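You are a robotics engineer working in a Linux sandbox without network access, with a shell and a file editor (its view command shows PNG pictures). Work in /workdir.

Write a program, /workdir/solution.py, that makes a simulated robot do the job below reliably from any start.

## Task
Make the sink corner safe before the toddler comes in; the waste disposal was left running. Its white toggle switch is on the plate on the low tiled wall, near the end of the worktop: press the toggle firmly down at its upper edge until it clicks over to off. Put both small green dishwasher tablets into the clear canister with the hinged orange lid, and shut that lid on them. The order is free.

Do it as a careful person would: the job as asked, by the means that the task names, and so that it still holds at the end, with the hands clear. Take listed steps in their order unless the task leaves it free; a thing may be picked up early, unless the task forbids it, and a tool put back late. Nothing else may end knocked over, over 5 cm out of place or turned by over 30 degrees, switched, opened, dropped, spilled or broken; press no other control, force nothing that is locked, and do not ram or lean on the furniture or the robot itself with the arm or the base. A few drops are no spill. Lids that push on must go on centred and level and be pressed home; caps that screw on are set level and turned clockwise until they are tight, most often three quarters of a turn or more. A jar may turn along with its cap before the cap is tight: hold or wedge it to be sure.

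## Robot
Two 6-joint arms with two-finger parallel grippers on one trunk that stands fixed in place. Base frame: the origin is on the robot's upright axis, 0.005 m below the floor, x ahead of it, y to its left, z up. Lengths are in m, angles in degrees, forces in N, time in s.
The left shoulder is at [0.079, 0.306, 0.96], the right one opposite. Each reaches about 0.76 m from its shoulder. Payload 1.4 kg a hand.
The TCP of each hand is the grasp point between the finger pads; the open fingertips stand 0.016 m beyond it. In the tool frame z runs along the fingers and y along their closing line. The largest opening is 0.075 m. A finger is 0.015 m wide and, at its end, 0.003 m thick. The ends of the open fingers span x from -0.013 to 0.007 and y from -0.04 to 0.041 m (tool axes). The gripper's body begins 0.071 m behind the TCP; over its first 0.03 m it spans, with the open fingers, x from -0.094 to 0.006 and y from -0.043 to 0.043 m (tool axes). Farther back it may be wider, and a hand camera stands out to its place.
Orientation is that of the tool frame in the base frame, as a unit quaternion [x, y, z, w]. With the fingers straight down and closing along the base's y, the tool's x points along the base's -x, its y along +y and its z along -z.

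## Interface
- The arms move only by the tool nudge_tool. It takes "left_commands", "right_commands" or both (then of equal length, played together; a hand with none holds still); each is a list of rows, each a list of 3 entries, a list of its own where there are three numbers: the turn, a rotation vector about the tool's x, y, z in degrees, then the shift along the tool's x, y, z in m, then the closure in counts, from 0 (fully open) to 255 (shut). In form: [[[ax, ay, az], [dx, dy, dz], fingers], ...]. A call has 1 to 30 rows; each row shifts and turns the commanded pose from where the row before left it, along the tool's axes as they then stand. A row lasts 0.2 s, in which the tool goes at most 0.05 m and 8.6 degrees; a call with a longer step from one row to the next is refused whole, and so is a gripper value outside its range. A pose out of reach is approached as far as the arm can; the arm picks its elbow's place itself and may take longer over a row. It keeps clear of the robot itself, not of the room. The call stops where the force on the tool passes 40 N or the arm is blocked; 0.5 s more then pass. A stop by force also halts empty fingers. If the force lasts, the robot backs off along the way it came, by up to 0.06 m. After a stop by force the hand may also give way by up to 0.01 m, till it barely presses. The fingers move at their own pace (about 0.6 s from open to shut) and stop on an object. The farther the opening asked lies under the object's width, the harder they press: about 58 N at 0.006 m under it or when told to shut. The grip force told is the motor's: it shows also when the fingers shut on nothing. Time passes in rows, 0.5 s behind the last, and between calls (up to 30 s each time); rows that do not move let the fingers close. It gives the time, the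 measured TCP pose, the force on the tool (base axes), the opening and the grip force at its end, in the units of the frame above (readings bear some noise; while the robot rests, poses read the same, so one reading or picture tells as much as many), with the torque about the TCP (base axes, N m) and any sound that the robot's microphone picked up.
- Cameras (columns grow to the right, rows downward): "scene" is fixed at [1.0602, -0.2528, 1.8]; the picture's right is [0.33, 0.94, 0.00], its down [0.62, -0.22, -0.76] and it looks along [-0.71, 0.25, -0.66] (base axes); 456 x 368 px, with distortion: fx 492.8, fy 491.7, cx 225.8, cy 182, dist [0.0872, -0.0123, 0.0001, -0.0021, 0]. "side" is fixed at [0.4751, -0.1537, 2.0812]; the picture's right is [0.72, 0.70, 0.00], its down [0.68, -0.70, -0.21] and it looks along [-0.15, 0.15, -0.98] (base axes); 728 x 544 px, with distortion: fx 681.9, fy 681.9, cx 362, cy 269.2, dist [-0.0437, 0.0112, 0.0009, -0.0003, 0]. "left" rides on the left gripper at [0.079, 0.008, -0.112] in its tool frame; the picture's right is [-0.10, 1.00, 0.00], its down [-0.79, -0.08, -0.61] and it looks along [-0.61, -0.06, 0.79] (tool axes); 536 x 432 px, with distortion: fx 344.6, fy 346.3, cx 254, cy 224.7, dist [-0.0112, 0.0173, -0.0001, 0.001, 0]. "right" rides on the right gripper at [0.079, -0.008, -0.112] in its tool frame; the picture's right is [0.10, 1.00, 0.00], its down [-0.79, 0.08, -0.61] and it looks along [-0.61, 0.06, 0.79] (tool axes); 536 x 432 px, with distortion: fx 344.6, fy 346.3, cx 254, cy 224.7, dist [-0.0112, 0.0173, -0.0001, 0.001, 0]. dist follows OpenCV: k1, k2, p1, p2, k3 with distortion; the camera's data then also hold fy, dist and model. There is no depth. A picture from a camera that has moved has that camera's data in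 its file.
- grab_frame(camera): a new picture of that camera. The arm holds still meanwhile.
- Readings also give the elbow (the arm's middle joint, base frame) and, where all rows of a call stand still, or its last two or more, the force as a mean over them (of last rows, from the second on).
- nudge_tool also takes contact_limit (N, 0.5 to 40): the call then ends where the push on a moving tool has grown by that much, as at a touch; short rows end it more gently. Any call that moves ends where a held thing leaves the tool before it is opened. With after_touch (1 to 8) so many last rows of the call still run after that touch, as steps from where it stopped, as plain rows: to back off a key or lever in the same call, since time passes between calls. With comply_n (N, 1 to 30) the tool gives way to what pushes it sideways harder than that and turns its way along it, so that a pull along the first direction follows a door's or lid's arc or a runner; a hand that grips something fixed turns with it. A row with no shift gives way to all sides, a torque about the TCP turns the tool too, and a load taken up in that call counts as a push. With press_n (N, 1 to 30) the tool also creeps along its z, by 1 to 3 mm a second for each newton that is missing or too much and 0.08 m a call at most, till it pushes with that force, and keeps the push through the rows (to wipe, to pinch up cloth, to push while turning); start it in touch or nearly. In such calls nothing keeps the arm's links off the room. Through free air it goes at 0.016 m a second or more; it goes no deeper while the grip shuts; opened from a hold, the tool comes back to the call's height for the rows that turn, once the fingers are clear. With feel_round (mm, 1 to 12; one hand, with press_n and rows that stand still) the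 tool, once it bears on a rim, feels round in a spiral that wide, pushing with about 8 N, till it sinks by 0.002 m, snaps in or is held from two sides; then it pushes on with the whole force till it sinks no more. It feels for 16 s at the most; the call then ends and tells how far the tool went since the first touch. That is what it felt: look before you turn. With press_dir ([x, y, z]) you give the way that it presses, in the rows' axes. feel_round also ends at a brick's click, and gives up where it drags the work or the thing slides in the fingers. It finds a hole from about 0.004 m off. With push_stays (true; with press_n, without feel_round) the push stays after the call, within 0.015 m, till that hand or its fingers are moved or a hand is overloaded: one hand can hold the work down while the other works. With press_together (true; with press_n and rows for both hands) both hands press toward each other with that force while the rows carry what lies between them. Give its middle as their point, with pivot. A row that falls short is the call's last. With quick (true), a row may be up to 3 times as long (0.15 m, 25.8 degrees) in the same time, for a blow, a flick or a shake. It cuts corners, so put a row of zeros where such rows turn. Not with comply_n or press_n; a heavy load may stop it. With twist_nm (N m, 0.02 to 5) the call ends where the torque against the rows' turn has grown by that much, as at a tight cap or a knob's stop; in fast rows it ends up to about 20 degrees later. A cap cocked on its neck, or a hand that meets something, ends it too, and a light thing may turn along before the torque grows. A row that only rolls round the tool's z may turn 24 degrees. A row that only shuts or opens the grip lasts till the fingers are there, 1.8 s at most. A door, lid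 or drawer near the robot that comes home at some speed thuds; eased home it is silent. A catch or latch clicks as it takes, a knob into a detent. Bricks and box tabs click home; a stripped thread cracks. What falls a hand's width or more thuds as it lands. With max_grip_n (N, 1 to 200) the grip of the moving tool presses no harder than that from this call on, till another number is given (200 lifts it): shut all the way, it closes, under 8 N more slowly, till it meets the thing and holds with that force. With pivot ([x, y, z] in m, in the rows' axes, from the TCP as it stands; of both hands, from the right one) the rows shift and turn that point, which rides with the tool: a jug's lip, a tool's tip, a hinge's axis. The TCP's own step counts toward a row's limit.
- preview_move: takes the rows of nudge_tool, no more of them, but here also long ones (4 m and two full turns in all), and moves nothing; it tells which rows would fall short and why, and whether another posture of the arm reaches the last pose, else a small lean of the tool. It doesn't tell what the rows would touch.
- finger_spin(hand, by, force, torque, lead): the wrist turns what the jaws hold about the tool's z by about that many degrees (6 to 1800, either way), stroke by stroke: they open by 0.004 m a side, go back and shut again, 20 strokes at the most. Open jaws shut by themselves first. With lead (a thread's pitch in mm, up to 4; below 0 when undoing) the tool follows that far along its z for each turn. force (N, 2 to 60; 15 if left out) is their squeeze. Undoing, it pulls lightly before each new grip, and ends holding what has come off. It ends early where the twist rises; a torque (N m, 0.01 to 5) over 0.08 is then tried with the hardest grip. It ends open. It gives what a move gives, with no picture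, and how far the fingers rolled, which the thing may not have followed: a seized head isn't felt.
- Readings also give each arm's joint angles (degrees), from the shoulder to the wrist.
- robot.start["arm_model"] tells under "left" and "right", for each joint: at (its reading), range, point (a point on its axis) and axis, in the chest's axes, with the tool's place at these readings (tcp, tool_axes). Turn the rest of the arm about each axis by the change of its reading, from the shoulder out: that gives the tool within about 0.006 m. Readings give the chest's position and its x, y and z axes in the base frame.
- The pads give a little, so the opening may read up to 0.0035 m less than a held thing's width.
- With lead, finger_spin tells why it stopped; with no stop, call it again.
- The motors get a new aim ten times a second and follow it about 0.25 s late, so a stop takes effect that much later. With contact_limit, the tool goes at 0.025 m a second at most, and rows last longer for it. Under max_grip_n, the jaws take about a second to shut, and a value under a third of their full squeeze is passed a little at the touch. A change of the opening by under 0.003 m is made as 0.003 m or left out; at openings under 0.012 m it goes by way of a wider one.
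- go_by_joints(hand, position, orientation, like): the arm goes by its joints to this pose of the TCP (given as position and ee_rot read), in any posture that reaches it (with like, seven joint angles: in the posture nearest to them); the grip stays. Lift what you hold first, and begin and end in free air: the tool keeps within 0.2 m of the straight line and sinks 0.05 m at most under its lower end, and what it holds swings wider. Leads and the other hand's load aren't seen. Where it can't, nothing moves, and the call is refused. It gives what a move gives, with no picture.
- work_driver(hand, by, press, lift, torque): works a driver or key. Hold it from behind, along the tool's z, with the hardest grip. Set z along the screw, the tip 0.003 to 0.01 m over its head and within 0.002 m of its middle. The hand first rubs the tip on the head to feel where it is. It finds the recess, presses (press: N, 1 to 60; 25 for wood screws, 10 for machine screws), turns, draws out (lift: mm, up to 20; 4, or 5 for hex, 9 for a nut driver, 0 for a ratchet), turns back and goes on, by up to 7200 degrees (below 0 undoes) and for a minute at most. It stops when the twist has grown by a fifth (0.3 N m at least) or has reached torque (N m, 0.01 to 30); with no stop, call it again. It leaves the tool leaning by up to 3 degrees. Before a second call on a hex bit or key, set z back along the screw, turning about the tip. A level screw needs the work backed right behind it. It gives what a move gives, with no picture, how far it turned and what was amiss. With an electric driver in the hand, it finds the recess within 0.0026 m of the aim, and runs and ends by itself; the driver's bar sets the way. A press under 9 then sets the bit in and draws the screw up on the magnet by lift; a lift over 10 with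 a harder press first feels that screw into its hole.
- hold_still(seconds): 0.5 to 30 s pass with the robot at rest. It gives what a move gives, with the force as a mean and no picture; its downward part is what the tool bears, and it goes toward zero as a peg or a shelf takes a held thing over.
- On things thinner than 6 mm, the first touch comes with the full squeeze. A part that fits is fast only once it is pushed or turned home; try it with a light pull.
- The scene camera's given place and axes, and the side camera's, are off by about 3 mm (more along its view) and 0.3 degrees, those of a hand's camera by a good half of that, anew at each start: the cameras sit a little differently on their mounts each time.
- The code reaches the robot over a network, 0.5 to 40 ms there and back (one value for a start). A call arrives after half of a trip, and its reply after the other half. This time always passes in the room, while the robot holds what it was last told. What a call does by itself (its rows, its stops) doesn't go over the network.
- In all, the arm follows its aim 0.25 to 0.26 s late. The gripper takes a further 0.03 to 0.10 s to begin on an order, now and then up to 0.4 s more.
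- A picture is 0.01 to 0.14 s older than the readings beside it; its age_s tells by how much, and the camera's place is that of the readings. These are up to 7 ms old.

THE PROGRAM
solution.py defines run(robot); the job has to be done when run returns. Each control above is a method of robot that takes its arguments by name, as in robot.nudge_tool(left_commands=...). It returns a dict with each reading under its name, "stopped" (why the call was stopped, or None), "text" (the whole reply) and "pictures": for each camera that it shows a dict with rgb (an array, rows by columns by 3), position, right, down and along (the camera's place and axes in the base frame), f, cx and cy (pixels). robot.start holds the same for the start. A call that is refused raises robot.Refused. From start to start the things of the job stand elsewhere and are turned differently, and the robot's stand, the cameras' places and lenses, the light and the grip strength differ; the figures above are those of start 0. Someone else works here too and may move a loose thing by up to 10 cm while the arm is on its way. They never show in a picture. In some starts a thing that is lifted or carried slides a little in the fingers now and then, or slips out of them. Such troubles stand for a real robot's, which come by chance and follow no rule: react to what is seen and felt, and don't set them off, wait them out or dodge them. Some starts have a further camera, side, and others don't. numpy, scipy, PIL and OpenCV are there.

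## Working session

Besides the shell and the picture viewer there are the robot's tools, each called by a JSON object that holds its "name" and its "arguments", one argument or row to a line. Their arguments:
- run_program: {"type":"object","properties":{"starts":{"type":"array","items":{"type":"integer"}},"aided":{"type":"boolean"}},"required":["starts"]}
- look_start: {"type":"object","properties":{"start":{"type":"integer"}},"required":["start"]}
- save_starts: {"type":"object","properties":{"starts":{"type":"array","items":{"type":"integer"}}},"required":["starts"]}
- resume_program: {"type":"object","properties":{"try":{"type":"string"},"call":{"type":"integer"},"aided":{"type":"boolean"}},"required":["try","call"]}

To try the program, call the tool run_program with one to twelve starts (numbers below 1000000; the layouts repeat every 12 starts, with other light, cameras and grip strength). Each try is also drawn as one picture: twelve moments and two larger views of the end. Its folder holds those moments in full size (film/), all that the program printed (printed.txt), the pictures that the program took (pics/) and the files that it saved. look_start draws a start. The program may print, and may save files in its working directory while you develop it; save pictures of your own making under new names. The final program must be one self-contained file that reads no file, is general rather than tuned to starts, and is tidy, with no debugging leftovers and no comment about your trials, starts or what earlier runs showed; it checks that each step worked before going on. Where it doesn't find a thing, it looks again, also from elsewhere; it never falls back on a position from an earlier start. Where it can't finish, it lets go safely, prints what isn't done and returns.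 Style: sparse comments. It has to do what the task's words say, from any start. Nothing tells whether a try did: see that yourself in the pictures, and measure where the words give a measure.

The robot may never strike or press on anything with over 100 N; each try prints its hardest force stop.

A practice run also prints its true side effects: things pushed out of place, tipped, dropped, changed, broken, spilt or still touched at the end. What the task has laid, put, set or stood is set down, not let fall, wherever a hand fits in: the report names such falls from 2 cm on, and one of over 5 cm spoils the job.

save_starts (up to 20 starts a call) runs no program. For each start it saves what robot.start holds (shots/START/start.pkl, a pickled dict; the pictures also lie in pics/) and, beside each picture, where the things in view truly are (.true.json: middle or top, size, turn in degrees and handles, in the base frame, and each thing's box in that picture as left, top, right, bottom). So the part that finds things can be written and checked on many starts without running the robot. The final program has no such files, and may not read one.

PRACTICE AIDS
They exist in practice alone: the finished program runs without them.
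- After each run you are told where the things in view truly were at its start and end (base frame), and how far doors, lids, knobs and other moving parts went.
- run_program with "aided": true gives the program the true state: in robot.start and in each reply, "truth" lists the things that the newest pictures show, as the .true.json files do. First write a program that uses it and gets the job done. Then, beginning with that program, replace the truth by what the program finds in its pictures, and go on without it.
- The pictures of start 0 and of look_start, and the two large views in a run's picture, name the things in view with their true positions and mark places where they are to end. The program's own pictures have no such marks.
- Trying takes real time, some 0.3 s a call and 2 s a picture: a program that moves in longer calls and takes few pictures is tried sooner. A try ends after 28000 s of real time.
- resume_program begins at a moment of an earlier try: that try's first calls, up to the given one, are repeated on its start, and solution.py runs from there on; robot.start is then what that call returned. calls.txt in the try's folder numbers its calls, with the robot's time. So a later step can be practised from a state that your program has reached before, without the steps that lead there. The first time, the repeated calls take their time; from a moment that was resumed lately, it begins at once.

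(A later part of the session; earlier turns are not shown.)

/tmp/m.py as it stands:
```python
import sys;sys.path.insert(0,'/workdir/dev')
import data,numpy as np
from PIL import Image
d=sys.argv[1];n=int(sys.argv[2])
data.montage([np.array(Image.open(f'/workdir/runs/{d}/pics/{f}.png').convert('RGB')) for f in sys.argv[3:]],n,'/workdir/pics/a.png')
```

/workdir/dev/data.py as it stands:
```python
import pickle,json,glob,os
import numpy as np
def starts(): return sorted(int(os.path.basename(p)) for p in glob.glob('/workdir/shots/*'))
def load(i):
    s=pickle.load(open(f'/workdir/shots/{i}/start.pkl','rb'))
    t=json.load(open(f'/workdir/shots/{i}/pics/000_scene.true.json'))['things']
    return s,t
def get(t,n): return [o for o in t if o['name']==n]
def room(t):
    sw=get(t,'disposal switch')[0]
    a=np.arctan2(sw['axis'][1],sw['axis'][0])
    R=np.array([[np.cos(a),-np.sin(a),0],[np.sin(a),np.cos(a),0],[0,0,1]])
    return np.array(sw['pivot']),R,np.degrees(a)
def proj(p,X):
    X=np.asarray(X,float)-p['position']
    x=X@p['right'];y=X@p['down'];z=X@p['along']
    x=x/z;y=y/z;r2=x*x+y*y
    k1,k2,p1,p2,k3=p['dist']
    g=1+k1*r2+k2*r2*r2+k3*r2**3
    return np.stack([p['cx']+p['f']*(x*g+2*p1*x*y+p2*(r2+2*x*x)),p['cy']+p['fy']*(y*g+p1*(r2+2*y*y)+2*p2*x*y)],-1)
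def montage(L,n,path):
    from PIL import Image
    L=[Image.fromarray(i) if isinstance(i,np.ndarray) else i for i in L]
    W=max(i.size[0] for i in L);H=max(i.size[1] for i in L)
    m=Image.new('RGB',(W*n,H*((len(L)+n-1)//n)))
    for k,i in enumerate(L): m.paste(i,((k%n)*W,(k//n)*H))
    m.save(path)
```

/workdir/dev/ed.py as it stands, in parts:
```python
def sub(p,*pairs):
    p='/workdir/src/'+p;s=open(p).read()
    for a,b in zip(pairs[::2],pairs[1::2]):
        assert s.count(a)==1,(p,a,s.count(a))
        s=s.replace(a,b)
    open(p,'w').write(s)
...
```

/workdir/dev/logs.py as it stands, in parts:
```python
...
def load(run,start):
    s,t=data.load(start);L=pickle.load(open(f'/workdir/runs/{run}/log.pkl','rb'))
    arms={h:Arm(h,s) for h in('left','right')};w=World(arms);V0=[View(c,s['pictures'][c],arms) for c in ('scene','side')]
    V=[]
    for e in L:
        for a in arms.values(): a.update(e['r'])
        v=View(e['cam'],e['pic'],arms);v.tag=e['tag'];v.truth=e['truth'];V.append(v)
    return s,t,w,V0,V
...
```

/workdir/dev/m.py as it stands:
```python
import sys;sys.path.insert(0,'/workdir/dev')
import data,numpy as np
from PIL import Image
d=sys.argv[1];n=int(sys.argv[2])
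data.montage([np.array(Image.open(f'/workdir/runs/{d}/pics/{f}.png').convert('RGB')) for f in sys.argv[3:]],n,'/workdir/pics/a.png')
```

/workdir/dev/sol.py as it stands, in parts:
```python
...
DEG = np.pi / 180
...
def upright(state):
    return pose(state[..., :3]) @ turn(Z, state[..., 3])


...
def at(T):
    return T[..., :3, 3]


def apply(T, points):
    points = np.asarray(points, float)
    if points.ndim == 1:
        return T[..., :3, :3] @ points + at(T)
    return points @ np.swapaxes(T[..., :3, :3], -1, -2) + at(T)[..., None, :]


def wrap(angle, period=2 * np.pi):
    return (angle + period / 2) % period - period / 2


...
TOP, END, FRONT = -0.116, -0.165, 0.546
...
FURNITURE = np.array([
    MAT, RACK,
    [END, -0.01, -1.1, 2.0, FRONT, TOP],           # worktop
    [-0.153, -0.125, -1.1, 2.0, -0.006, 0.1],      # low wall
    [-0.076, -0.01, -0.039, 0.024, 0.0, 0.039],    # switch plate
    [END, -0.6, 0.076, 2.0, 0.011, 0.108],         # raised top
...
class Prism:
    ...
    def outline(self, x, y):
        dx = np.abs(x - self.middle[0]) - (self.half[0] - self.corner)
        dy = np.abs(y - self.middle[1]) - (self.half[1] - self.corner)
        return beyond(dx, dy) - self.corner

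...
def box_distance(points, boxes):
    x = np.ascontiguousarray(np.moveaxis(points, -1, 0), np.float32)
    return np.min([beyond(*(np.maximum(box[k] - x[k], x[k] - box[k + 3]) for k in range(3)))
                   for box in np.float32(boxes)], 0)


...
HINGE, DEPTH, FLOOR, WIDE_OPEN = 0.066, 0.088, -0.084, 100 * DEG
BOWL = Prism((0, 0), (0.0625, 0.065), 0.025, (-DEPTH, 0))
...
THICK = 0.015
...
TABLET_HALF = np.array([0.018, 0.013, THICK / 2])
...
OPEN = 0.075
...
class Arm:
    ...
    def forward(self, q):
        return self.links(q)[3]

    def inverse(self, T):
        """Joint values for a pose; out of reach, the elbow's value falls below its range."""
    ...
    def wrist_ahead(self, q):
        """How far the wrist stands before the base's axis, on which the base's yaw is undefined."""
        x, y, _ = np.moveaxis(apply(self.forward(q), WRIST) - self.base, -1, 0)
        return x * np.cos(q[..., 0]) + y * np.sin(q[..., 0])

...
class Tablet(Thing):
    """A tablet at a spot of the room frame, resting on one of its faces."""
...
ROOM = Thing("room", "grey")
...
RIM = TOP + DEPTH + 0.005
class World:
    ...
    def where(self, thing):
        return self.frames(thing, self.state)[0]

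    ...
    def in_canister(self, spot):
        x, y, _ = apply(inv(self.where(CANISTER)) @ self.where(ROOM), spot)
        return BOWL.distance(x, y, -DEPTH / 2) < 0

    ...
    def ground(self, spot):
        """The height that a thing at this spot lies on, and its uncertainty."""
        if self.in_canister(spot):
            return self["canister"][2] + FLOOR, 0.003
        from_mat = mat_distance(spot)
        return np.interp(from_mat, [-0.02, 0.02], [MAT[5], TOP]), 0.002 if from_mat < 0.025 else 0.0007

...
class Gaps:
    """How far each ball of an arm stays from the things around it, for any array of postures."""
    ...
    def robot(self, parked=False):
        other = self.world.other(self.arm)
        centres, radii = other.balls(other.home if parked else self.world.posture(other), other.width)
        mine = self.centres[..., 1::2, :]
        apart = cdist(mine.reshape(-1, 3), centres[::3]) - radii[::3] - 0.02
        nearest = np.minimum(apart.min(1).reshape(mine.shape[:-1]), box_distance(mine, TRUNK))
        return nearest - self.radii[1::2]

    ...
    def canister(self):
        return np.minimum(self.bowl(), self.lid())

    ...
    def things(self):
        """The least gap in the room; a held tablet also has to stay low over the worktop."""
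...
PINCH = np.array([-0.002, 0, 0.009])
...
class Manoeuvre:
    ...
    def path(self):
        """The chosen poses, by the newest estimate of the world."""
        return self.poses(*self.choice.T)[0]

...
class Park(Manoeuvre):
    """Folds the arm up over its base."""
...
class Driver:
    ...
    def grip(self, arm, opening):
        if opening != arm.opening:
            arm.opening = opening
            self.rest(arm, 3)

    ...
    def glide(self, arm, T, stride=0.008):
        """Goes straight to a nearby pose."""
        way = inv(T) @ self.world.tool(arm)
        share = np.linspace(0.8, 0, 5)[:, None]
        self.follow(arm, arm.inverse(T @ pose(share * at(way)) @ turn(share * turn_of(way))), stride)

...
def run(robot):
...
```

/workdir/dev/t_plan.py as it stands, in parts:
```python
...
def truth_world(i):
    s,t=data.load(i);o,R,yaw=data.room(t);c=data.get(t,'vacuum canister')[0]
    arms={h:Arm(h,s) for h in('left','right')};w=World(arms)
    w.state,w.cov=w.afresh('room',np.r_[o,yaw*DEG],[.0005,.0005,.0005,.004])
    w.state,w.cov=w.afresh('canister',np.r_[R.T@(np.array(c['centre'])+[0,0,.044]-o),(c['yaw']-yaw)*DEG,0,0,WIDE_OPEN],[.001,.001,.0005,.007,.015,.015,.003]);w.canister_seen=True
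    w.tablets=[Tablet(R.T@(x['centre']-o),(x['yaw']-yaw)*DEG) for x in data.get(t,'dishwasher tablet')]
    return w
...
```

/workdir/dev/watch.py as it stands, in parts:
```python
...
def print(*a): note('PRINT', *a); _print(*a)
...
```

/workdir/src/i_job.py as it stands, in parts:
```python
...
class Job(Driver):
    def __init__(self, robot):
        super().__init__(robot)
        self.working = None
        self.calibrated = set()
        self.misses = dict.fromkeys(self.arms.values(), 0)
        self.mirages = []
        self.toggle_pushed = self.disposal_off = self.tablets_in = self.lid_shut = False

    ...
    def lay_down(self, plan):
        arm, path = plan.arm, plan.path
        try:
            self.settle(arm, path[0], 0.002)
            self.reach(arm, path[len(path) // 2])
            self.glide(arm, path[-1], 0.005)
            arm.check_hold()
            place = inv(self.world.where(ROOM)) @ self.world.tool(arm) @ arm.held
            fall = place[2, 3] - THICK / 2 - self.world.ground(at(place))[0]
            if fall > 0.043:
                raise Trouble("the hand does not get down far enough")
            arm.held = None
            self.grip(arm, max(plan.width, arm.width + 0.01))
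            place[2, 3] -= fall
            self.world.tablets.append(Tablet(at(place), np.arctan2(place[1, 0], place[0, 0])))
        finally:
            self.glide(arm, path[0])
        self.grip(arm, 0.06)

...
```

```bash
cd /workdir && python3 dev/m.py 022_start592646 3 152_right 165_right 217_right 230_right 247_right 258_right && grep -n -A60 'plan Deposit' runs/022_start592646/notes.txt | tail -70 | cut -c1-220
```

```text
54-144   229   grip right 60 60.5 
55-146   229   see room NO sup 17 sh 0.81 sur 0 [17.]
56-146   229   see canister ok sup 63 sh 0.46 sur 0 [55.  9.] at [25, 323, -23] yaw -7 lid 99.9 err [4, -4, 1] truelid 100.0
57-146   229     tablet? scene [7, 458, -98] sup 16 sh 0.44 up 0
58-146   229     tablet? scene [17, 305, -100] sup 16 sh 0.47 up 1
59-146   229     tablet? right [7, 452, -109] sup 13 sh 0.61 up 1
60-146   229     tablet? right [23, 310, -101] sup 17 sh 0.47 up 1
61-146   229     tablet? right [23, 310, -101] sup 17 sh 0.47 up 1
62-146   229 observed True loose [[5, 455, -98]] stored [[29, 312, -100]]
63:146   229 plan Deposit left 99.0
64:146   229 plan Deposit right 0.7 [2.536, -0.072, -0.253, 0.009, -0.008, 0.018, -0.496, -0.241] [0.1 0.2 0.3 0.  0.5 0.1 0.5 0.3 0.  0.2]
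65-146   229 plan Grasp left 0.9 [3.237, 1.371, -0.011, -0.002, 1.1] [0.  0.  0.  0.2 0.  0.  0.2 0.  0.2 0.6 0.2 0.  0.7 0.  0.1]
66-146   229 plan Grasp right 1.2 [3.47, 1.318, -0.007, -0.001, 1.091] [0.1 0.  0.  0.2 0.  0.1 0.7 0.  0.1 0.5 0.2 0.  0.6 0.  0. ]
67-160   252   grip right 56 55.3 
68-160   252   settled [-2, 1, 1] trim 0.0
69-162   252   see room NO sup 0 sh 0.00 sur 0 [0.]
70-162   252   see canister ok sup 55 sh 0.48 sur 0 [55.  0.] at [25, 323, -23] yaw -7 lid 100.0 err [4, -4, 1] truelid 100.0
71-165   259   settled [1, 0, 0] trim [-0.2 -1.   0.2 -0.6  0.4 -0.5]
72-171   267   settled [0, 0, 1] trim [-0.1  0.1 -0.2  0.5 -0.6  0.3]
73-174   271   grip right 0 25.5 true tablet in tool [-3, -8, 18]
74:176   277 plan Deposit right 1.6 [2.544, -0.092, -0.257, 0.015, -0.006, 0.022, -0.473, -0.297] [0.  0.4 0.4 0.  0.6 0.7 0.6 0.5 0.  0.2]
75-176   277 route right [31, 22] 28 40
76-197   304   see room NO sup 17 sh 0.70 sur 0 [17.]
77-197   304   see canister ok sup 68 sh 0.45 sur 0 [55. 13.] at [25, 323, -23] yaw -7 lid 99.9 err [4, -4, 1] truelid 100.0
78-197   304 observed True loose [] stored [[29, 312, -100]]
79-197   304   grip right 0 25.2 true tablet in tool [9, 1, 11]
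80-197   304   settled [-1, 0, 1] trim 0.0
81-203   312   settled [1, 0, -1] trim [-0.1 -0.2 -0.6  0.2 -0.2  0.1]
82-205   320 PRINT store_tablets: the hand does not get down far enough
83:205   320 plan Deposit right 1.6 [2.537, -0.098, -0.259, 0.015, -0.006, 0.023, -0.449, -0.283] [0.  0.4 0.4 0.  0.5 0.7 0.6 0.5 0.  0.2]
84-210   324   see room NO sup 15 sh 0.70 sur 0 [15.]
85-210   324   see canister ok sup 65 sh 0.45 sur 0 [54. 11.] at [25, 323, -23] yaw -7 lid 99.9 err [5, -4, 0] truelid 100.0
86-210   324 observed True loose [] stored [[29, 312, -100]]
87-210   324   grip right 0 24.8 true tablet in tool [10, 0, 13]
88-215   330   settled [0, -1, 5] trim [-0.1 -0.7 -0.9  0.6 -0.3 -0.3]
89-219   336   settled [1, 0, -1] trim [ 0.2  0.9 -0.5  0.1  0.3  0.1]
90-221   343 PRINT store_tablets: the hand does not get down far enough
91:221   343 plan Deposit right 1.6 [2.539, -0.096, -0.264, 0.015, -0.006, 0.022, -0.451, -0.291] [0.  0.4 0.3 0.  0.6 0.7 0.6 0.5 0.  0.2]
92-226   348   see room NO sup 15 sh 0.70 sur 0 [15.]
93-226   348   see canister ok sup 63 sh 0.45 sur 0 [54.  9.] at [25, 323, -23] yaw -7 lid 99.9 err [5, -5, 0] truelid 100.0
94-226   348 observed True loose [] stored [[29, 312, -100]]
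95-226   348   grip right 0 24.8 true tablet in tool [10, 0, 13]
96-228   350   settled [1, 0, 2] trim [-0.2 -1.4  0.1 -0.  -0.4 -0.5]
97-231   355   settled [0, 0, 0] trim [ 0.1  0.7 -0.3 -0.1  0.1  0.2]
98-233   360   grip right 42 42.0 true tablet in tool [31, 6, 12]
99-235   365   grip right 60 59.8 
100-237   365   see room NO sup 10 sh 0.81 sur 0 [10.]
101-237   365   see canister ok sup 62 sh 0.47 sur 0 [55.  7.] at [25, 323, -23] yaw -8 lid 100.0 err [5, -5, 0] truelid 100.0
102-237   365     tablet? scene [59, 296, -100] sup 31 sh 0.48 up 1
103-237   365     tablet? scene [59, 297, -100] sup 28 sh 0.54 up 1
104-237   365     tablet? right [65, 300, -101] sup 19 sh 0.54 up 1
105-237   365     tablet? right [18, 320, -101] sup 17 sh 0.46 up 1
106-237   365     tablet? right [64, 300, -101] sup 19 sh 0.54 up 1
107-237   365     tablet? right [18, 320, -101] sup 17 sh 0.46 up 1
108-237   365 observed True loose [] stored [[29, 312, -100], [59, 297, -100]]
109-237   365 plan Swing left 0.0 [1.298, -0.438, 0.845, 1.341, -0.469, 0.866, -0.047, 0.069, 0.592] [0.  0.  0.  0.1 0.  0.  0.  0.  0.  0. ]
110-237   365 plan Swing right 0.0 [2.013, 0.173, -0.18, 2.176, -0.013, -0.192, -0.002, 0.137, 0.589] [0. 0. 0. 0. 0. 0. 0. 0. 0. 0.]
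111-238   373   grip right 0 0.0 
112-248   383   see room NO sup 15 sh 0.57 sur 1 [15.]
113-248   383   see canister ok sup 59 sh 0.41 sur 4 [44. 14.] at [25, 324, -24] yaw -8 lid 99.7 err [4, -4, 0] truelid 100.0
114-248   383 observed True loose [] stored [[30, 312, -100], [59, 297, -100]]
115-250   387   settled [1, -1, 0] trim [ 0.2  0.7 -0.6  0.  -0.4  0.4]
116-252   396 PRINT    heard 252 thud
117-255   397   see room ok sup 45 sh 0.74 sur 1 [45.]
118-255   397   see canister ok sup 80 sh 0.48 sur 2 [63. 17.] at [26, 325, -23] yaw -7 lid -1.1 err [4, -1, 1] truelid -0.0
119-255   397 observed True loose [] stored [[31, 314, -100], [60, 299, -100]]
120-261   406   grip right 75 74.9 
121-263   406   see room ok sup 64 sh 0.78 sur 1 [64.]
122-263   406   see canister ok sup 130 sh 0.54 sur 4 [61. 68.] at [27, 327, -21] yaw -8 lid -1.0 err [4, 1, 2] truelid -0.0
123-263   406 observed True loose [] stored [[31, 315, -98], [61, 300, -98]]
```

View /workdir/pics/a.png

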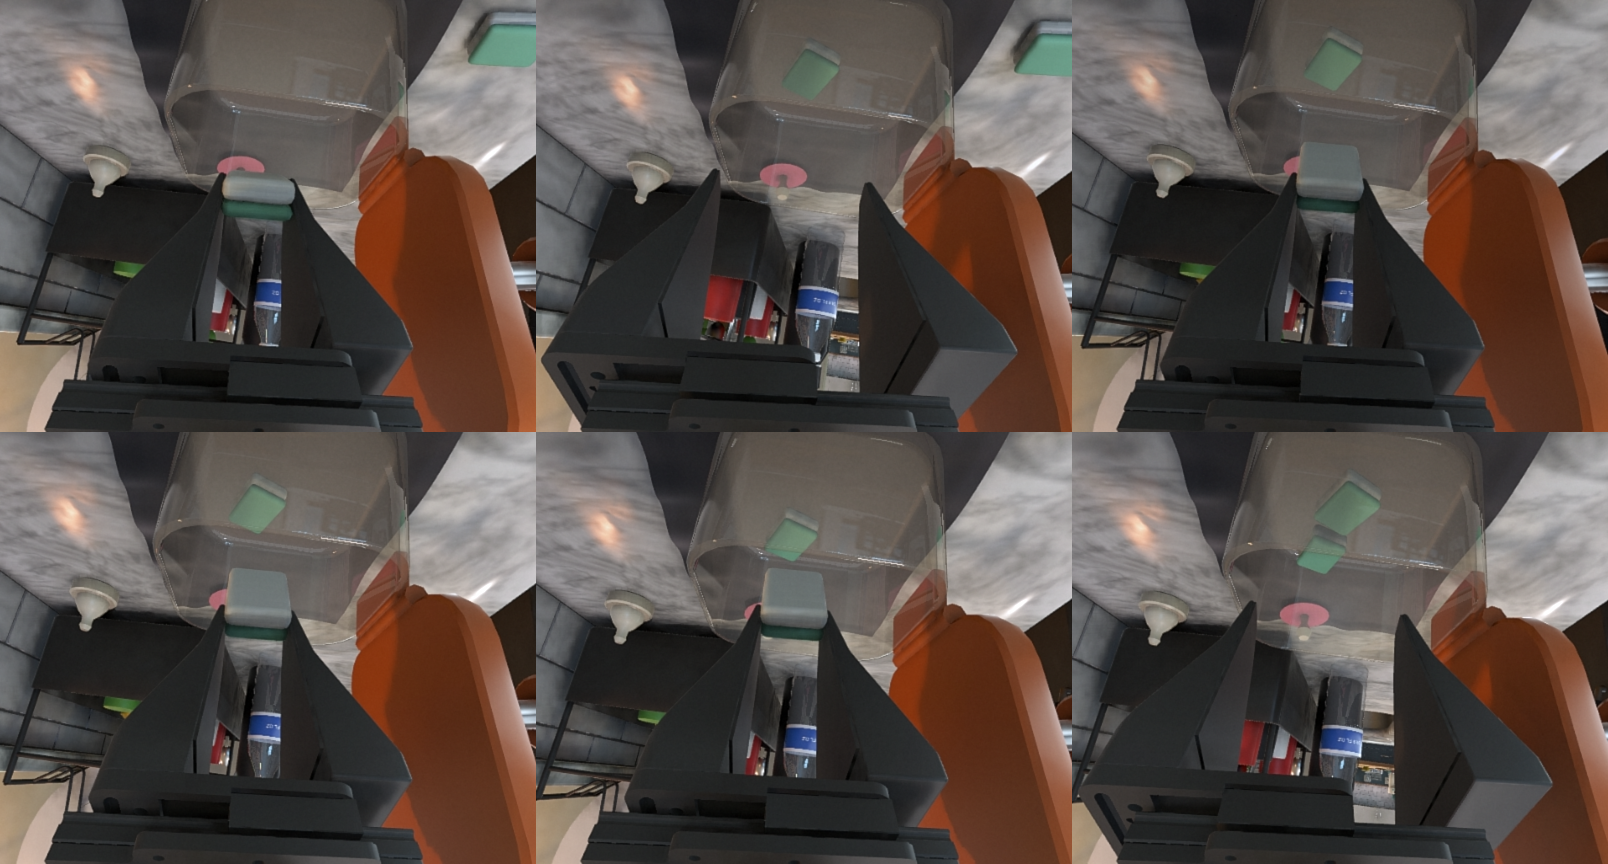

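```bash
cd /workdir && cat dev/t_plan.py dev/t_cover.py dev/t_carry.py dev/t_start.py dev/data.py dev/build.py dev/ed.py dev/dry.py
```

```text
from sol import *
import data,time,sys
np.set_printoptions(precision=2,suppress=True,linewidth=200)
HOME=np.array([0,-35,125,30,0,0])*DEG
def truth_world(i):
    s,t=data.load(i);o,R,yaw=data.room(t);c=data.get(t,'vacuum canister')[0]
    arms={h:Arm(h,s) for h in('left','right')};w=World(arms)
    w.state,w.cov=w.afresh('room',np.r_[o,yaw*DEG],[.0005,.0005,.0005,.004])
    w.state,w.cov=w.afresh('canister',np.r_[R.T@(np.array(c['centre'])+[0,0,.044]-o),(c['yaw']-yaw)*DEG,0,0,WIDE_OPEN],[.001,.001,.0005,.007,.015,.015,.003]);w.canister_seen=True
    w.tablets=[Tablet(R.T@(x['centre']-o),(x['yaw']-yaw)*DEG) for x in data.get(t,'dishwasher tablet')]
    return w
def one(i):
    w=truth_world(i);A=list(w.arms.values());t0=time.time();out='%6d'%i
    for a in A:
        a.home=a.inverse(Park(w,a).path[0]);r=Route(w,a,a.home,OPEN);p=r.find();out+=' route %2d %2d'%(r.end_gaps[0]*1e3,r.margin*1e3);a.read=a.home
    f=lambda m:'%5.1f'%min(99,m.cost)
    out+=' | flick'+''.join(f(Flick(w,a)) for a in A)
    for t in w.tablets:
        out+=' | tab'
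        for a in A:
            g=Grasp(w,a,t);out+=f(g)
            if g.possible:
                T=g.path[-1];a.held=inv(T)@w.where(ROOM)@t.place;a.held_up=T[2,:3];out+='>'+f(Deposit(w,a));a.held=None
            else: out+=' '*6
    out+=' | swing'+''.join(f(Swing(w,a)) for a in A)
    w.state[w.slots['canister'][6]]=0
    out+=' | press'+''.join(f(Press(w,a)) for a in A)
    return out+' %.0fs'%(time.time()-t0)
if __name__=='__main__':
    from multiprocessing import Pool
    for o in Pool(2).imap(one,data.starts()[int(sys.argv[1]):int(sys.argv[2])]): print(o,flush=True)
from t_plan import *
import pickle
def one(i):
    w=truth_world(i);A=list(w.arms.values());R=np.random.default_rng(i);out=[]
    for a in A: a.home=a.inverse(Park(w,a).path[0]);a.read=a.home
    orig=list(w.tablets)
    while len(out)<40:
        t=orig[len(out)%2];an=R.uniform(0,7);s=t.spot+R.uniform(.04,.1)*np.array([np.cos(an),np.sin(an),0])
        c=apply(inv(upright(w['canister'])),s)
        if s[0]<END+.02 or s[1]>FRONT-.015 or BOWL.outline(c[0],c[1])<.022: continue
        s[2]=w.ground(s)[0]+THICK/2;n=Tablet(s,R.uniform(0,7));w.tablets=[n]
        g=min((Grasp(w,a,n) for a in A),key=lambda g:g.cost)
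        x=g.choice;T=g.poses(*x.T);q=g.arm.inverse(T)
        st=np.array([strain(g.arm.slack(q).min(1),.2,0),*g.strains(T,Gaps(w,g.arm,q,g.width),*x.T)]).ravel()
        out.append((i,s,n.yaw,g.cost,BOWL.outline(c[0],c[1]),st,min(norm((apply(w.where(ROOM),s)-a.base)[:2]) for a in A)))
    return out
if __name__=='__main__':
    from multiprocessing import Pool
    O=sum(Pool(2).map(one,range(12)),[]);pickle.dump(O,open('/tmp/cover.pkl','wb'))
    print(len(O),[(np.array([o[3] for o in O])>c).sum() for c in(1,3,8,16,99)])
    for o in O:
        if o[3]>8: print(o[0],(o[1][:2]*1e3).round(),'%.0f'%min(o[3],999),'bowl %.0f reach %.2f'%(o[4]*1e3,o[6]),np.flatnonzero(o[5]>1),o[5].max().round(1))
from t_plan import *
def one(i):
    w=truth_world(i);A=list(w.arms.values());out=[]
    for a in A: a.home=a.inverse(Park(w,a).path[0]);a.read=a.home
    for t in list(w.tablets):
        g=min((Grasp(w,a,t) for a in A),key=lambda g:g.cost);a=g.arm
        a.take(g.path[-1],w.where(ROOM)@t.place);w.tablets.remove(t);a.width=.03
        a.read=a.inverse(g.lifted());d=Deposit(w,a)
        if d.possible:
            r=Route(w,a,a.inverse(d.path[0]),.03);low=r.lower;r.lower=lambda p:p;t0=time.time();p=r.find();t1=time.time();q=low(p);t2=time.time()
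            p=np.linspace(p[:-1],p[1:],8,axis=1).reshape(-1,6)
            H=[at(inv(w.where(ROOM))@a.forward(x)@a.held) for x in(p,q)]
            out.append((H,t.spot,w['canister'],t1-t0,t2-t1,r.margin))
        a.held=None;a.read=a.home
    return out
if __name__=='__main__':
    from multiprocessing import Pool
    L=[]
    for o in Pool(2).map(one,range(12)):
        im=np.full((330,260,3),255,np.uint8);f=lambda P:np.int32(np.c_[(P[:,0]+.2)*500,(P[:,1]-.12)*500])
        cv2.polylines(im,[f(np.array([[END,0],[END,FRONT],[.4,FRONT]]))],0,(0,0,0))
        for H,s,c,a,b,m in o:
            print('%.1f %.1f %d'%(a,b,m*1e3),end=' | ')
            cv2.polylines(im,[f(apply(upright(c),[[0,.17,0],[0,.065,0],[.06,.065,0],[.06,-.065,0],[-.06,-.065,0],[-.06,.065,0],[0,.065,0]]))],0,(255,128,0))
            for h,col in zip(H,((200,200,200),(0,0,255))):
                cv2.polylines(im,[f(np.r_[[s],h])],0,col);l=np.r_[0,np.cumsum(norm(np.diff(h[:,:2],axis=0),axis=1))]
                cv2.polylines(im,[np.int32(np.c_[l*400,329-(h[:,2]-TOP)*400])],0,col)
        L.append(im)
    data.montage(L,6,'/workdir/pics/a.png')
from sol import *
import data,time,sys
np.set_printoptions(precision=1,suppress=True,linewidth=200)
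_b=World.believe
def b(s,f,*a): s.last=f;return _b(s,f,*a)
World.believe=b
_f=World.fit_tablet
def ft(s,*a): f=_f(s,*a);s.tf.append(f);return f
World.fit_tablet=ft
def one(a):
    i,cams=a
    s,t=data.load(i);o,R,yaw=data.room(t)
    arms={h:Arm(h,s) for h in('left','right')};w=World(arms);V=[View(c,s['pictures'][c],arms) for c in cams];w.tf=[]
    t0=time.time();f=w.find_room(V);ok=w.believe(f,30,.3);t1=time.time()
    e=np.r_[(w['room'][:3]-o)*1e3,w['room'][3]/DEG-yaw]
    ok2=w.see_canister(V,[WIDE_OPEN]);g=w.last;c=data.get(t,'vacuum canister')[0];T=w.where(CANISTER);t2=time.time()
    e2=np.r_[(apply(T,[0,0,-.044])-c['centre'])*1e3,wrap(np.arctan2(T[1,0],T[0,0])-c['yaw']*DEG)/DEG]
    w.see_tablets(V)
    e3=[]
    for tb in data.get(t,'dishwasher tablet'):
        P=[w.where(ROOM)@x.place for x in w.tablets]
        e3.append(min([(norm(at(T)-tb['centre'])*1e3,abs(wrap(np.arctan2(T[1,0],T[0,0])-tb['yaw']*DEG,np.pi)/DEG),T[2,2]) for T in P],default=(99,99,0)))
    e3=np.array(e3)
    if not(ok and ok2) or norm(e[:3])>22 or abs(e[3])>1.5 or norm(e2[:3])>22 or abs(e2[3])>8 or len(w.tablets)!=2 or e3.max()>15 or e3[:,2].min()<.9: print(i,cams,ok,e,'%.0f %.2f'%(f.support,f.share),ok2,e2,'%.0f %.2f'%(g.support,g.share),len(w.tablets),e3.ravel(),['%.0f %.2f'%(x.support,x.share) for x in w.tf],flush=True)
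    return np.r_[e,f.support,100*f.share,f.surprise,e2,g.support,100*g.share,g.surprise,e3.max(0)[:2],100*sorted([0,0]+[f.share for f in w.tf])[-2*len(V)],100*sorted([0]*5+[f.share for f in w.tf])[-2*len(V)-1],min(unit(at(inv(w.where(ROOM))@V[0].pose)-x.spot)[2]*100 for x in w.tablets),t1-t0,t2-t1,time.time()-t2]
if __name__=='__main__':
    from multiprocessing import Pool
    r=np.array(Pool(2).map(one,[(i,sys.argv[1].split(',')) for i in data.starts()[:int(sys.argv[2])]]))
    print(np.array([r.min(0),np.median(r,0),r.std(0),r.max(0)]))
import pickle,json,glob,os
import numpy as np
def starts(): return sorted(int(os.path.basename(p)) for p in glob.glob('/workdir/shots/*'))
def load(i):
    s=pickle.load(open(f'/workdir/shots/{i}/start.pkl','rb'))
    t=json.load(open(f'/workdir/shots/{i}/pics/000_scene.true.json'))['things']
    return s,t
def get(t,n): return [o for o in t if o['name']==n]
def room(t):
    sw=get(t,'disposal switch')[0]
    a=np.arctan2(sw['axis'][1],sw['axis'][0])
    R=np.array([[np.cos(a),-np.sin(a),0],[np.sin(a),np.cos(a),0],[0,0,1]])
    return np.array(sw['pivot']),R,np.degrees(a)
def proj(p,X):
    X=np.asarray(X,float)-p['position']
    x=X@p['right'];y=X@p['down'];z=X@p['along']
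    x=x/z;y=y/z;r2=x*x+y*y
    k1,k2,p1,p2,k3=p['dist']
    g=1+k1*r2+k2*r2*r2+k3*r2**3
    return np.stack([p['cx']+p['f']*(x*g+2*p1*x*y+p2*(r2+2*x*x)),p['cy']+p['fy']*(y*g+p1*(r2+2*y*y)+2*p2*x*y)],-1)
def montage(L,n,path):
    from PIL import Image
    L=[Image.fromarray(i) if isinstance(i,np.ndarray) else i for i in L]
    W=max(i.size[0] for i in L);H=max(i.size[1] for i in L)
    m=Image.new('RGB',(W*n,H*((len(L)+n-1)//n)))
    for k,i in enumerate(L): m.paste(i,((k%n)*W,(k//n)*H))
    m.save(path)
import glob,sys
src=''.join(open(f).read() for f in sorted(glob.glob('/workdir/src/*.py')))
open('/workdir/dev/sol.py','w').write(src)
if len(sys.argv)>1:
    extra=''.join(open('/workdir/dev/'+f).read() for f in sys.argv[1:] if f!='final')
    open('/workdir/solution.py','w').write(src+extra)
def sub(p,*pairs):
    p='/workdir/src/'+p;s=open(p).read()
    for a,b in zip(pairs[::2],pairs[1::2]):
        assert s.count(a)==1,(p,a,s.count(a))
        s=s.replace(a,b)
    open(p,'w').write(s)
def between(p,a,b,new):
    p='/workdir/src/'+p;s=open(p).read();assert s.count(a)==1,(p,a,s.count(a))
    i=s.index(a);j=s.index(b,i) if b else len(s)
    open(p,'w').write(s[:i]+new+s[j:])
import sys;sys.path.insert(0,'/workdir');sys.path.insert(0,'/workdir/dev')
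from core0 import *
import data
s,t=data.load(4);A=Arm('right')
c=get(t,'vacuum canister')[0];H=place(get(t,'vacuum canister lid')[0]['pivot'],turn(2,np.radians(c['yaw'])))
def pt(a,n,u=.12):
    a=np.radians(a);return apply(H,[.03,-u*np.cos(a)+n*np.sin(a),u*np.sin(a)+n*np.cos(a)])
def T(a,n):
    f=a/100;az=np.radians(50+35*f);pi=np.radians(45-45*f)
    return place(pt(a,n),frame([np.cos(az)*np.cos(pi),np.sin(az)*np.cos(pi),-np.sin(pi)],[-.3,0,-1]))@place([0,0,-.016])
T0=T(100,.05);T1=place([-.01,-.07,0])@T0
print(np.degrees(A.ik(np.array([T1,T0,T(75,.016),T(50,.016),T(0,.016)]))).round())
```

```bash
cd /workdir/dev && export OMP_NUM_THREADS=1 && PYTHONPATH=. python3 - <<'E'
from ed import *
sub('i_job.py',
'''            if fall > 0.043:
                raise''','''            if fall > (0.05 if self.balked else 0.04):
                self.balked = True
                raise''',
'''            arm.held = None
            self.grip(arm, max(plan''','''            arm.held, self.balked = None, False
            self.grip(arm, max(plan''',
'''        self.toggle_pushed = self.disposal_off''','''        self.balked = self.toggle_pushed = self.disposal_off''')
E
python3 build.py && python3 - <<'E'
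from t_plan import *
seen={}
for i in data.starts():
    w=truth_world(i)
    seen.setdefault(i%12,[]).append((i,w['room'].copy(),w['canister'].copy(),[np.r_[t.spot[:2],wrap(t.yaw,np.pi)/DEG] for t in w.tablets]))
np.set_printoptions(precision=3,suppress=True,linewidth=200)
for k in range(12):
    for i,r,c,t in seen[k][:3]: print(k,i,r[:2],round(r[3]/DEG),c[:2],round(wrap(c[3])/DEG),*t)
E
```

```text
0 0 [ 0.476 -0.272] 1 [-0.019  0.302] 19 [ 0.117  0.451 56.427] [  0.043   0.505 -48.573]
0 12 [ 0.476 -0.272] 1 [-0.019  0.302] 19 [ 0.117  0.451 56.427] [  0.043   0.505 -48.573]
0 24 [ 0.476 -0.272] 1 [-0.019  0.302] 19 [ 0.117  0.451 56.427] [  0.043   0.505 -48.573]
1 1 [ 0.646 -0.33 ] 4 [-0.069  0.283] -96 [  0.07    0.469 -34.004] [-0.084  0.526 30.996]
1 13 [ 0.78  -0.054] 49 [-0.071  0.282] -96 [  0.068   0.47  -33.652] [-0.087  0.526 31.348]
1 25 [ 0.78  -0.054] 49 [-0.071  0.282] -96 [  0.068   0.47  -33.652] [-0.087  0.526 31.348]
2 2 [ 0.8   -0.121] 41 [0.03  0.328] -8 [  0.217   0.524 -19.539] [ 0.009  0.451 88.461]
2 14 [ 0.724 -0.185] 41 [0.029 0.326] -8 [  0.216   0.523 -19.539] [ 0.009  0.452 88.461]
2 26 [ 0.8   -0.121] 41 [0.03  0.327] -8 [  0.217   0.524 -19.539] [ 0.009  0.451 88.461]
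3 3 [ 0.551 -0.327] -1 [-0.065  0.346] -20 [ 0.11   0.514 35.146] [-0.101  0.521 31.146]
3 15 [ 0.551 -0.327] -1 [-0.046  0.346] -28 [ 0.11   0.514 35.146] [-0.101  0.521 31.146]
3 27 [ 0.551 -0.327] -1 [-0.048  0.346] -28 [ 0.11   0.514 35.146] [-0.101  0.521 31.146]
4 4 [ 0.523 -0.363] -4 [-0.076  0.332] -86 [ 0.118  0.463 46.004] [ -0.098   0.467 -11.996]
4 16 [ 0.754 -0.108] 41 [-0.038  0.321] -99 [ 0.121  0.463 45.652] [ -0.094   0.468 -12.348]
4 28 [ 0.82  -0.183] 41 [-0.047  0.324] -100 [ 0.121  0.463 45.652] [ -0.095   0.469 -12.348]
5 5 [ 0.552 -0.319] 7 [0.026 0.223] 75 [ 0.163  0.494 26.089] [0.075 0.463 5.089]
5 17 [ 0.552 -0.319] 7 [0.024 0.222] 75 [ 0.163  0.494 26.089] [0.075 0.463 5.089]
5 29 [ 0.552 -0.319] 7 [0.024 0.222] 75 [ 0.163  0.494 26.089] [0.075 0.463 5.089]
6 6 [ 0.775 -0.044] 42 [0.028 0.269] 104 [  0.183   0.528 -32.775] [ 0.019  0.472 26.225]
6 18 [ 0.7   -0.111] 42 [0.029 0.269] 102 [  0.184   0.529 -32.775] [ 0.02   0.471 26.225]
6 30 [ 0.481 -0.326] -3 [0.028 0.268] 104 [  0.182   0.529 -32.566] [ 0.018  0.471 26.434]
7 7 [ 0.564 -0.684] 3 [-0.027  0.328] -156 [  0.229   0.518 -61.862] [ 0.037  0.515 58.138]
7 19 [0.804 0.053] 48 [-0.027  0.328] -156 [  0.229   0.517 -61.842] [ 0.038  0.514 58.158]
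7 31 [ 0.496 -0.337] 3 [-0.03   0.327] -157 [  0.229   0.518 -61.862] [ 0.037  0.515 58.138]
8 8 [ 0.493 -0.32 ] -5 [0.007 0.377] -23 [  0.056   0.53  -11.426] [-0.142  0.473  4.574]
8 20 [ 0.493 -0.32 ] -5 [0.007 0.376] -22 [  0.056   0.53  -11.426] [-0.142  0.473  4.574]
8 32 [ 0.493 -0.32 ] -5 [0.007 0.377] -22 [  0.056   0.53  -11.426] [-0.142  0.473  4.574]
9 9 [ 0.765 -0.143] 43 [-0.068  0.214] -49 [ 0.229  0.529 46.614] [-0.073  0.498 17.614]
9 21 [ 0.767 -0.072] 43 [-0.066  0.214] -49 [ 0.229  0.529 46.614] [-0.073  0.498 17.614]
9 33 [ 0.767 -0.072] 43 [-0.066  0.214] -49 [ 0.229  0.529 46.614] [-0.073  0.498 17.614]
10 10 [ 0.554 -0.263] 5 [-0.037  0.231] -127 [  0.153   0.507 -58.574] [  0.05    0.526 -44.574]
10 22 [ 0.554 -0.263] 5 [-0.04   0.229] -127 [  0.153   0.507 -58.574] [  0.05    0.526 -44.574]
10 34 [ 0.554 -0.263] 5 [-0.037  0.231] -127 [  0.153   0.507 -58.574] [  0.05    0.526 -44.574]
11 11 [ 0.823 -0.129] 45 [-0.089  0.315] 90 [  0.181   0.522 -29.594] [ -0.046   0.444 -54.594]
11 23 [ 0.643 -0.324] -1 [-0.09   0.319] 86 [  0.179   0.523 -29.427] [ -0.047   0.445 -54.427]
11 35 [ 0.823 -0.129] 45 [-0.09   0.312] 90 [  0.181   0.522 -29.594] [ -0.046   0.444 -54.594]
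```

```bash
cd /workdir/dev && export OMP_NUM_THREADS=1 && cat > t_e2e.py <<'E'
import sol
from t_plan import *
import copy,pickle
STANDS=None
class FR:
    class Refused(Exception): pass
def layout(seed):
    R=np.random.default_rng(seed)
    i=R.choice(data.starts());w=truth_world(i)
    room=w['room']+np.r_[R.normal(0,.015,2),0,R.normal(0,2*DEG)]
    can=np.r_[R.uniform(-.09,.035),R.uniform(.21,.38),RIM,R.uniform(-np.pi,np.pi),0,0,WIDE_OPEN]
    tabs=[]
    while len(tabs)<2:
        s=np.r_[R.uniform(.05,.23) if not tabs else tabs[0].spot[0]-R.uniform(.07,.3),R.uniform(.44,.53),TOP+THICK/2]
        c=apply(inv(upright(can)),s)
        if s[0]>-.145 and BOWL.outline(c[0],c[1])>.04: tabs.append(Tablet(s,R.uniform(0,7)))
    return i,room,can,tabs
def one(seed):
    i,room,can,tabs=layout(seed);log=[];sol.RNG=np.random.default_rng(seed)
    head='%d stand %s can %s tabs %s'%(seed,np.r_[room[:2],room[3]/DEG],np.r_[can[:2],can[3]/DEG],[np.r_[t.spot[:2],wrap(t.yaw,np.pi)/DEG].round(2).tolist() for t in tabs])
    r=FR();r.start=data.load(i)[0];S={'off':False,'held':None,'rows':0};J=[]
    class W(World):
        def find_room(s,v): s.state[s.slots['room']]=room
        def believe(s,*a): return True
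        def see_room(s,v): return True
        def see_canister(s,v): s.state[s.slots['canister']]=can;s.canister_seen=True;return True
        def canister_moved(s,v): return False
        def see_tablets(s,v): s.tablets=[copy.copy(t) for t in tabs]
        def track(s,t,v): return True
        def toggle_down(s,v): return .3 if S['off'] else -.3
    class K(_Job):
        def __init__(s,r): super().__init__(r);s.world=W(s.arms);J.append(s)
        def view(s,c): return None
        def send(s,arm,aims,**o):
            S['rows']+=len(aims)
            q=np.clip(aims[-1],arm.low,arm.high);arm.read=arm.aim=q;arm.read_pose=arm.command=T=arm.forward(q);arm.width=arm.opening
            rm=s.world.where(ROOM)
            if arm.opening==0 and S['held'] is None:
                for t in tabs:
                    if norm(apply(T,PINCH)-apply(rm,t.spot))<.02: S['held']=(arm,inv(T)@rm@t.place);tabs.remove(t)
            if S['held'] and S['held'][0] is arm:
                if arm.opening==0: arm.width=2*np.abs(S['held'][1][1,:3])@TABLET_HALF
                else:
                    P=inv(rm)@T@S['held'][1];p=at(P).copy();g=s.world.ground(p)[0]+THICK/2
                    if p[2]-g>.025: log.append('fall %.0f'%((p[2]-g)*1e3))
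                    p[2]=g;tabs.append(Tablet(p,np.arctan2(P[1,0],P[0,0])));S['held']=None
                    if not s.world.in_canister(p): log.append('relay')
        def bear_down(s,arm,T,most,depth):
            s.glide(arm,T)
            if depth>0: S['off']=True;s.clicks+=1
        def swing_lid(s): super().swing_lid();can[6]=0
    sol.Job=K;sol.print=lambda *a:log.append(' '.join(a));t0=time.time()
    sol.run(r)
    short=[];[short.append(x) for x in log if x not in short]
    return seed,any(x.startswith('Not done') for x in log),head,['%s x%d'%(x,log.count(x)) for x in short],S['rows'],time.time()-t0
_Job=Job
if __name__=='__main__':
    from multiprocessing import Pool
    seeds=range(int(sys.argv[1]),int(sys.argv[2])) if len(sys.argv)==3 else map(int,sys.argv[1].split(','))
    n=b=0
    for seed,bad,head,log,rows,t in Pool(2).imap_unordered(one,seeds):
        n+=1;b+=bad
        if log: print('BAD' if bad else 'ok ',head,log,rows,'%.0fs'%t,flush=True)
    print(b,'of',n,'failed')
E
time python3 t_e2e.py 0 6
```

```text
ok  0 stand [ 0.82 -0.17 41.56] can [ 0.01  0.37 38.39] tabs [[0.18, 0.49, 15.03], [-0.08, 0.44, -16.12]] ['fall 31 x1'] 944 17s
ok  1 stand [ 0.57 -0.43  1.4 ] can [ -0.05   0.28 117.97] tabs [[0.12, 0.49, 11.05], [-0.12, 0.49, -47.75]] ['relay x1'] 1205 21s
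BAD 3 stand [ 0.44 -0.27 -0.56] can [-0.08  0.28 -7.54] tabs [[0.08, 0.51, 45.59], [-0.08, 0.49, -7.29]] ['get_ready: no free way for the right arm x4', 'Not done: the waste disposal is not switched off x1', 'Not done: the tablets are not both in the canister x1', 'Not done: the lid is not shut x1'] 44 15s
1 of 6 failed
real	0m54.458s
user	1m38.245s
sys	0m1.342s
```

```bash
cd /workdir/dev && export OMP_NUM_THREADS=1 && python3 - <<'E'
from t_e2e import *
G=[]
for i in data.starts():
    w=truth_world(i);G.append((min(Gaps(w,a,a.read,OPEN).things() for a in w.arms.values()),min(Gaps(w,a,a.read,OPEN).canister().min() for a in w.arms.values()),i,*w['room'][:2],w['room'][3]/DEG))
G=np.array(sorted(G));np.set_printoptions(precision=3);print(G[:12]);print(G[:,1].min())
print(np.unique(np.c_[G[:,2]%12,G[:,3:].round(2)],axis=0))
i,room,can,tabs=layout(3);w=truth_world(i);w.state[w.slots['room']]=room;w.state[w.slots['canister']]=can;print([Gaps(w,a,a.read,OPEN).things() for a in w.arms.values()])
E
```

```text
[[    -0.031      0.202     31.         0.496     -0.337      2.862]
 [    -0.005      0.167     43.         0.496     -0.337      2.862]
 [    -0.005      0.167 500011.         0.496     -0.337      2.862]
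 [    -0.001      0.174     48.         0.476     -0.272      0.573]
 [    -0.001      0.174      0.         0.476     -0.272      0.573]
 [    -0.001      0.175 999900.         0.476     -0.272      0.573]
 [    -0.001      0.175     24.         0.476     -0.272      0.573]
 [    -0.001      0.174     36.         0.476     -0.272      0.573]
 [    -0.001      0.174 500004.         0.476     -0.272      0.573]
 [     0.002      0.174     12.         0.476     -0.272      0.573]
 [     0.003      0.189 999901.         0.78      -0.054     48.652]
 [     0.004      0.189     21.         0.767     -0.072     43.386]]
0.004969552159309387
[[ 0.    0.48 -0.27  0.57]
 [ 1.    0.55 -0.44  4.  ]
 [ 1.    0.65 -0.33  4.  ]
 [ 1.    0.78 -0.05 48.65]
 [ 2.    0.72 -0.18 40.54]
 [ 2.    0.78 -0.4  40.54]
 [ 2.    0.8  -0.12 40.54]
 [ 3.    0.55 -0.33 -1.15]
 [ 4.    0.52 -0.36 -4.  ]
 [ 4.    0.75 -0.11 41.35]
 [ 4.    0.82 -0.18 41.35]
 [ 5.    0.55 -0.32  6.91]
 [ 6.    0.48 -0.33 -3.43]
 [ 6.    0.7  -0.11 41.78]
 [ 6.    0.78 -0.04 41.78]
 [ 7.    0.5  -0.34  2.86]
 [ 7.    0.54 -0.28  2.86]
 [ 7.    0.56 -0.68  2.86]
 [ 7.    0.8   0.05 47.84]
 [ 8.    0.49 -0.32 -4.57]
 [ 9.    0.76 -0.14 43.39]
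 [ 9.    0.77 -0.07 43.39]
 [10.    0.55 -0.26  4.57]
 [11.    0.64 -0.32 -0.57]
 [11.    0.82 -0.13 44.59]
 [11.    0.82  0.08 44.59]]
[np.float64(0.06447714567184448), np.float64(-0.012541189789772034)]
```

```bash
cd /workdir/dev && export OMP_NUM_THREADS=1 && python3 - <<'E'
from t_e2e import *
np.set_printoptions(precision=3)
def rep(w,a,q):
    g=Gaps(w,a,q,OPEN);D=np.array([box_distance(g.in_room,[b])-g.radii for b in FURNITURE]);k=np.unravel_index(D.argmin(),D.shape)
    print(a.name,q/DEG,'box',k[0],'ball',k[1],D.min().round(3),g.in_room[k[1]],'robot',g.robot().min().round(3),'wa',a.wrist_ahead(q).round(3))
i,room,can,tabs=layout(3);w=truth_world(i);w.state[w.slots['room']]=room;w.state[w.slots['canister']]=can
print(i,room)
for a in w.arms.values():
    rep(w,a,a.read);rep(w,a,a.home);p=Park(w,a);print(p.cost);rep(w,a,a.inverse(p.path[0]))
for i in (31,43,0,21):
    w=truth_world(i);print(i)
    for a in w.arms.values(): rep(w,a,a.read)
E
```

```text
500004 [ 0.438 -0.266  1.038 -0.01 ]
left [16.5 26.  94.3 59.6 -0.1 17.1] box 2 ball 65 0.064 [-0.064  0.62  -0.098] robot 0.144 wa 0.378
left [  0. -35. 125.  30.   0.   0.] box 2 ball 32 0.137 [-0.235  0.563  0.024] robot 0.133 wa 0.178
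0.0010467418693405422
left [  2.545 -36.653 123.327  29.654  -1.17    0.314] box 2 ball 32 0.148 [-0.234  0.572  0.036] robot 0.13 wa 0.17
right [-35.9  21.  133.4  25.3   0.3 -36.5] box 5 ball 7 -0.013 [-0.184 -0.176  0.051] robot 0.035 wa 0.275
right [  0. -35. 125.  30.   0.   0.] box 6 ball 20 -0.06 [-0.103 -0.071  0.152] robot 0.133 wa 0.178
0.16231187065857444
right [ 38.55  -18.425 110.73   23.785  -0.987   0.694] box 6 ball 9 0.083 [-0.235  0.078  0.222] robot 0.152 wa 0.25
31
left [-0.4  4.7 87.4 86.9 -0.4  0.2] box 2 ball 52 0.119 [-0.152  0.606 -0.01 ] robot 0.159 wa 0.29
right [-36.2   1.3  90.8  87.7   0.1 -36. ] box 6 ball 11 -0.031 [-0.171 -0.154  0.172] robot 0.131 wa 0.273
43
left [-0.4 26.6 93.3 59.4 -0.6  0.2] box 2 ball 62 0.039 [-0.067  0.592 -0.099] robot 0.144 wa 0.381
right [-36.6  21.  133.5  25.7   0.3 -36. ] box 3 ball 11 -0.005 [-0.172 -0.157 -0.085] robot 0.035 wa 0.274
0
left [16.5 25.9 94.4 59.7  0.4 17. ] box 2 ball 67 0.072 [-0.032  0.627 -0.094] robot 0.145 wa 0.377
right [-35.9  21.  133.4  25.3   0.3 -36.5] box 3 ball 50 -0.001 [-0.155 -0.136 -0.201] robot 0.035 wa 0.275
21
left [16.4 25.9 94.2 59.7  0.5 17.1] box 2 ball 61 0.004 [ 0.043  0.558 -0.112] robot 0.145 wa 0.378
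right [ 0.3 26.7 93.4 59.7  0.4 -0.3] box 5 ball 11 0.144 [-0.345  0.015  0.028] robot 0.144 wa 0.381
```

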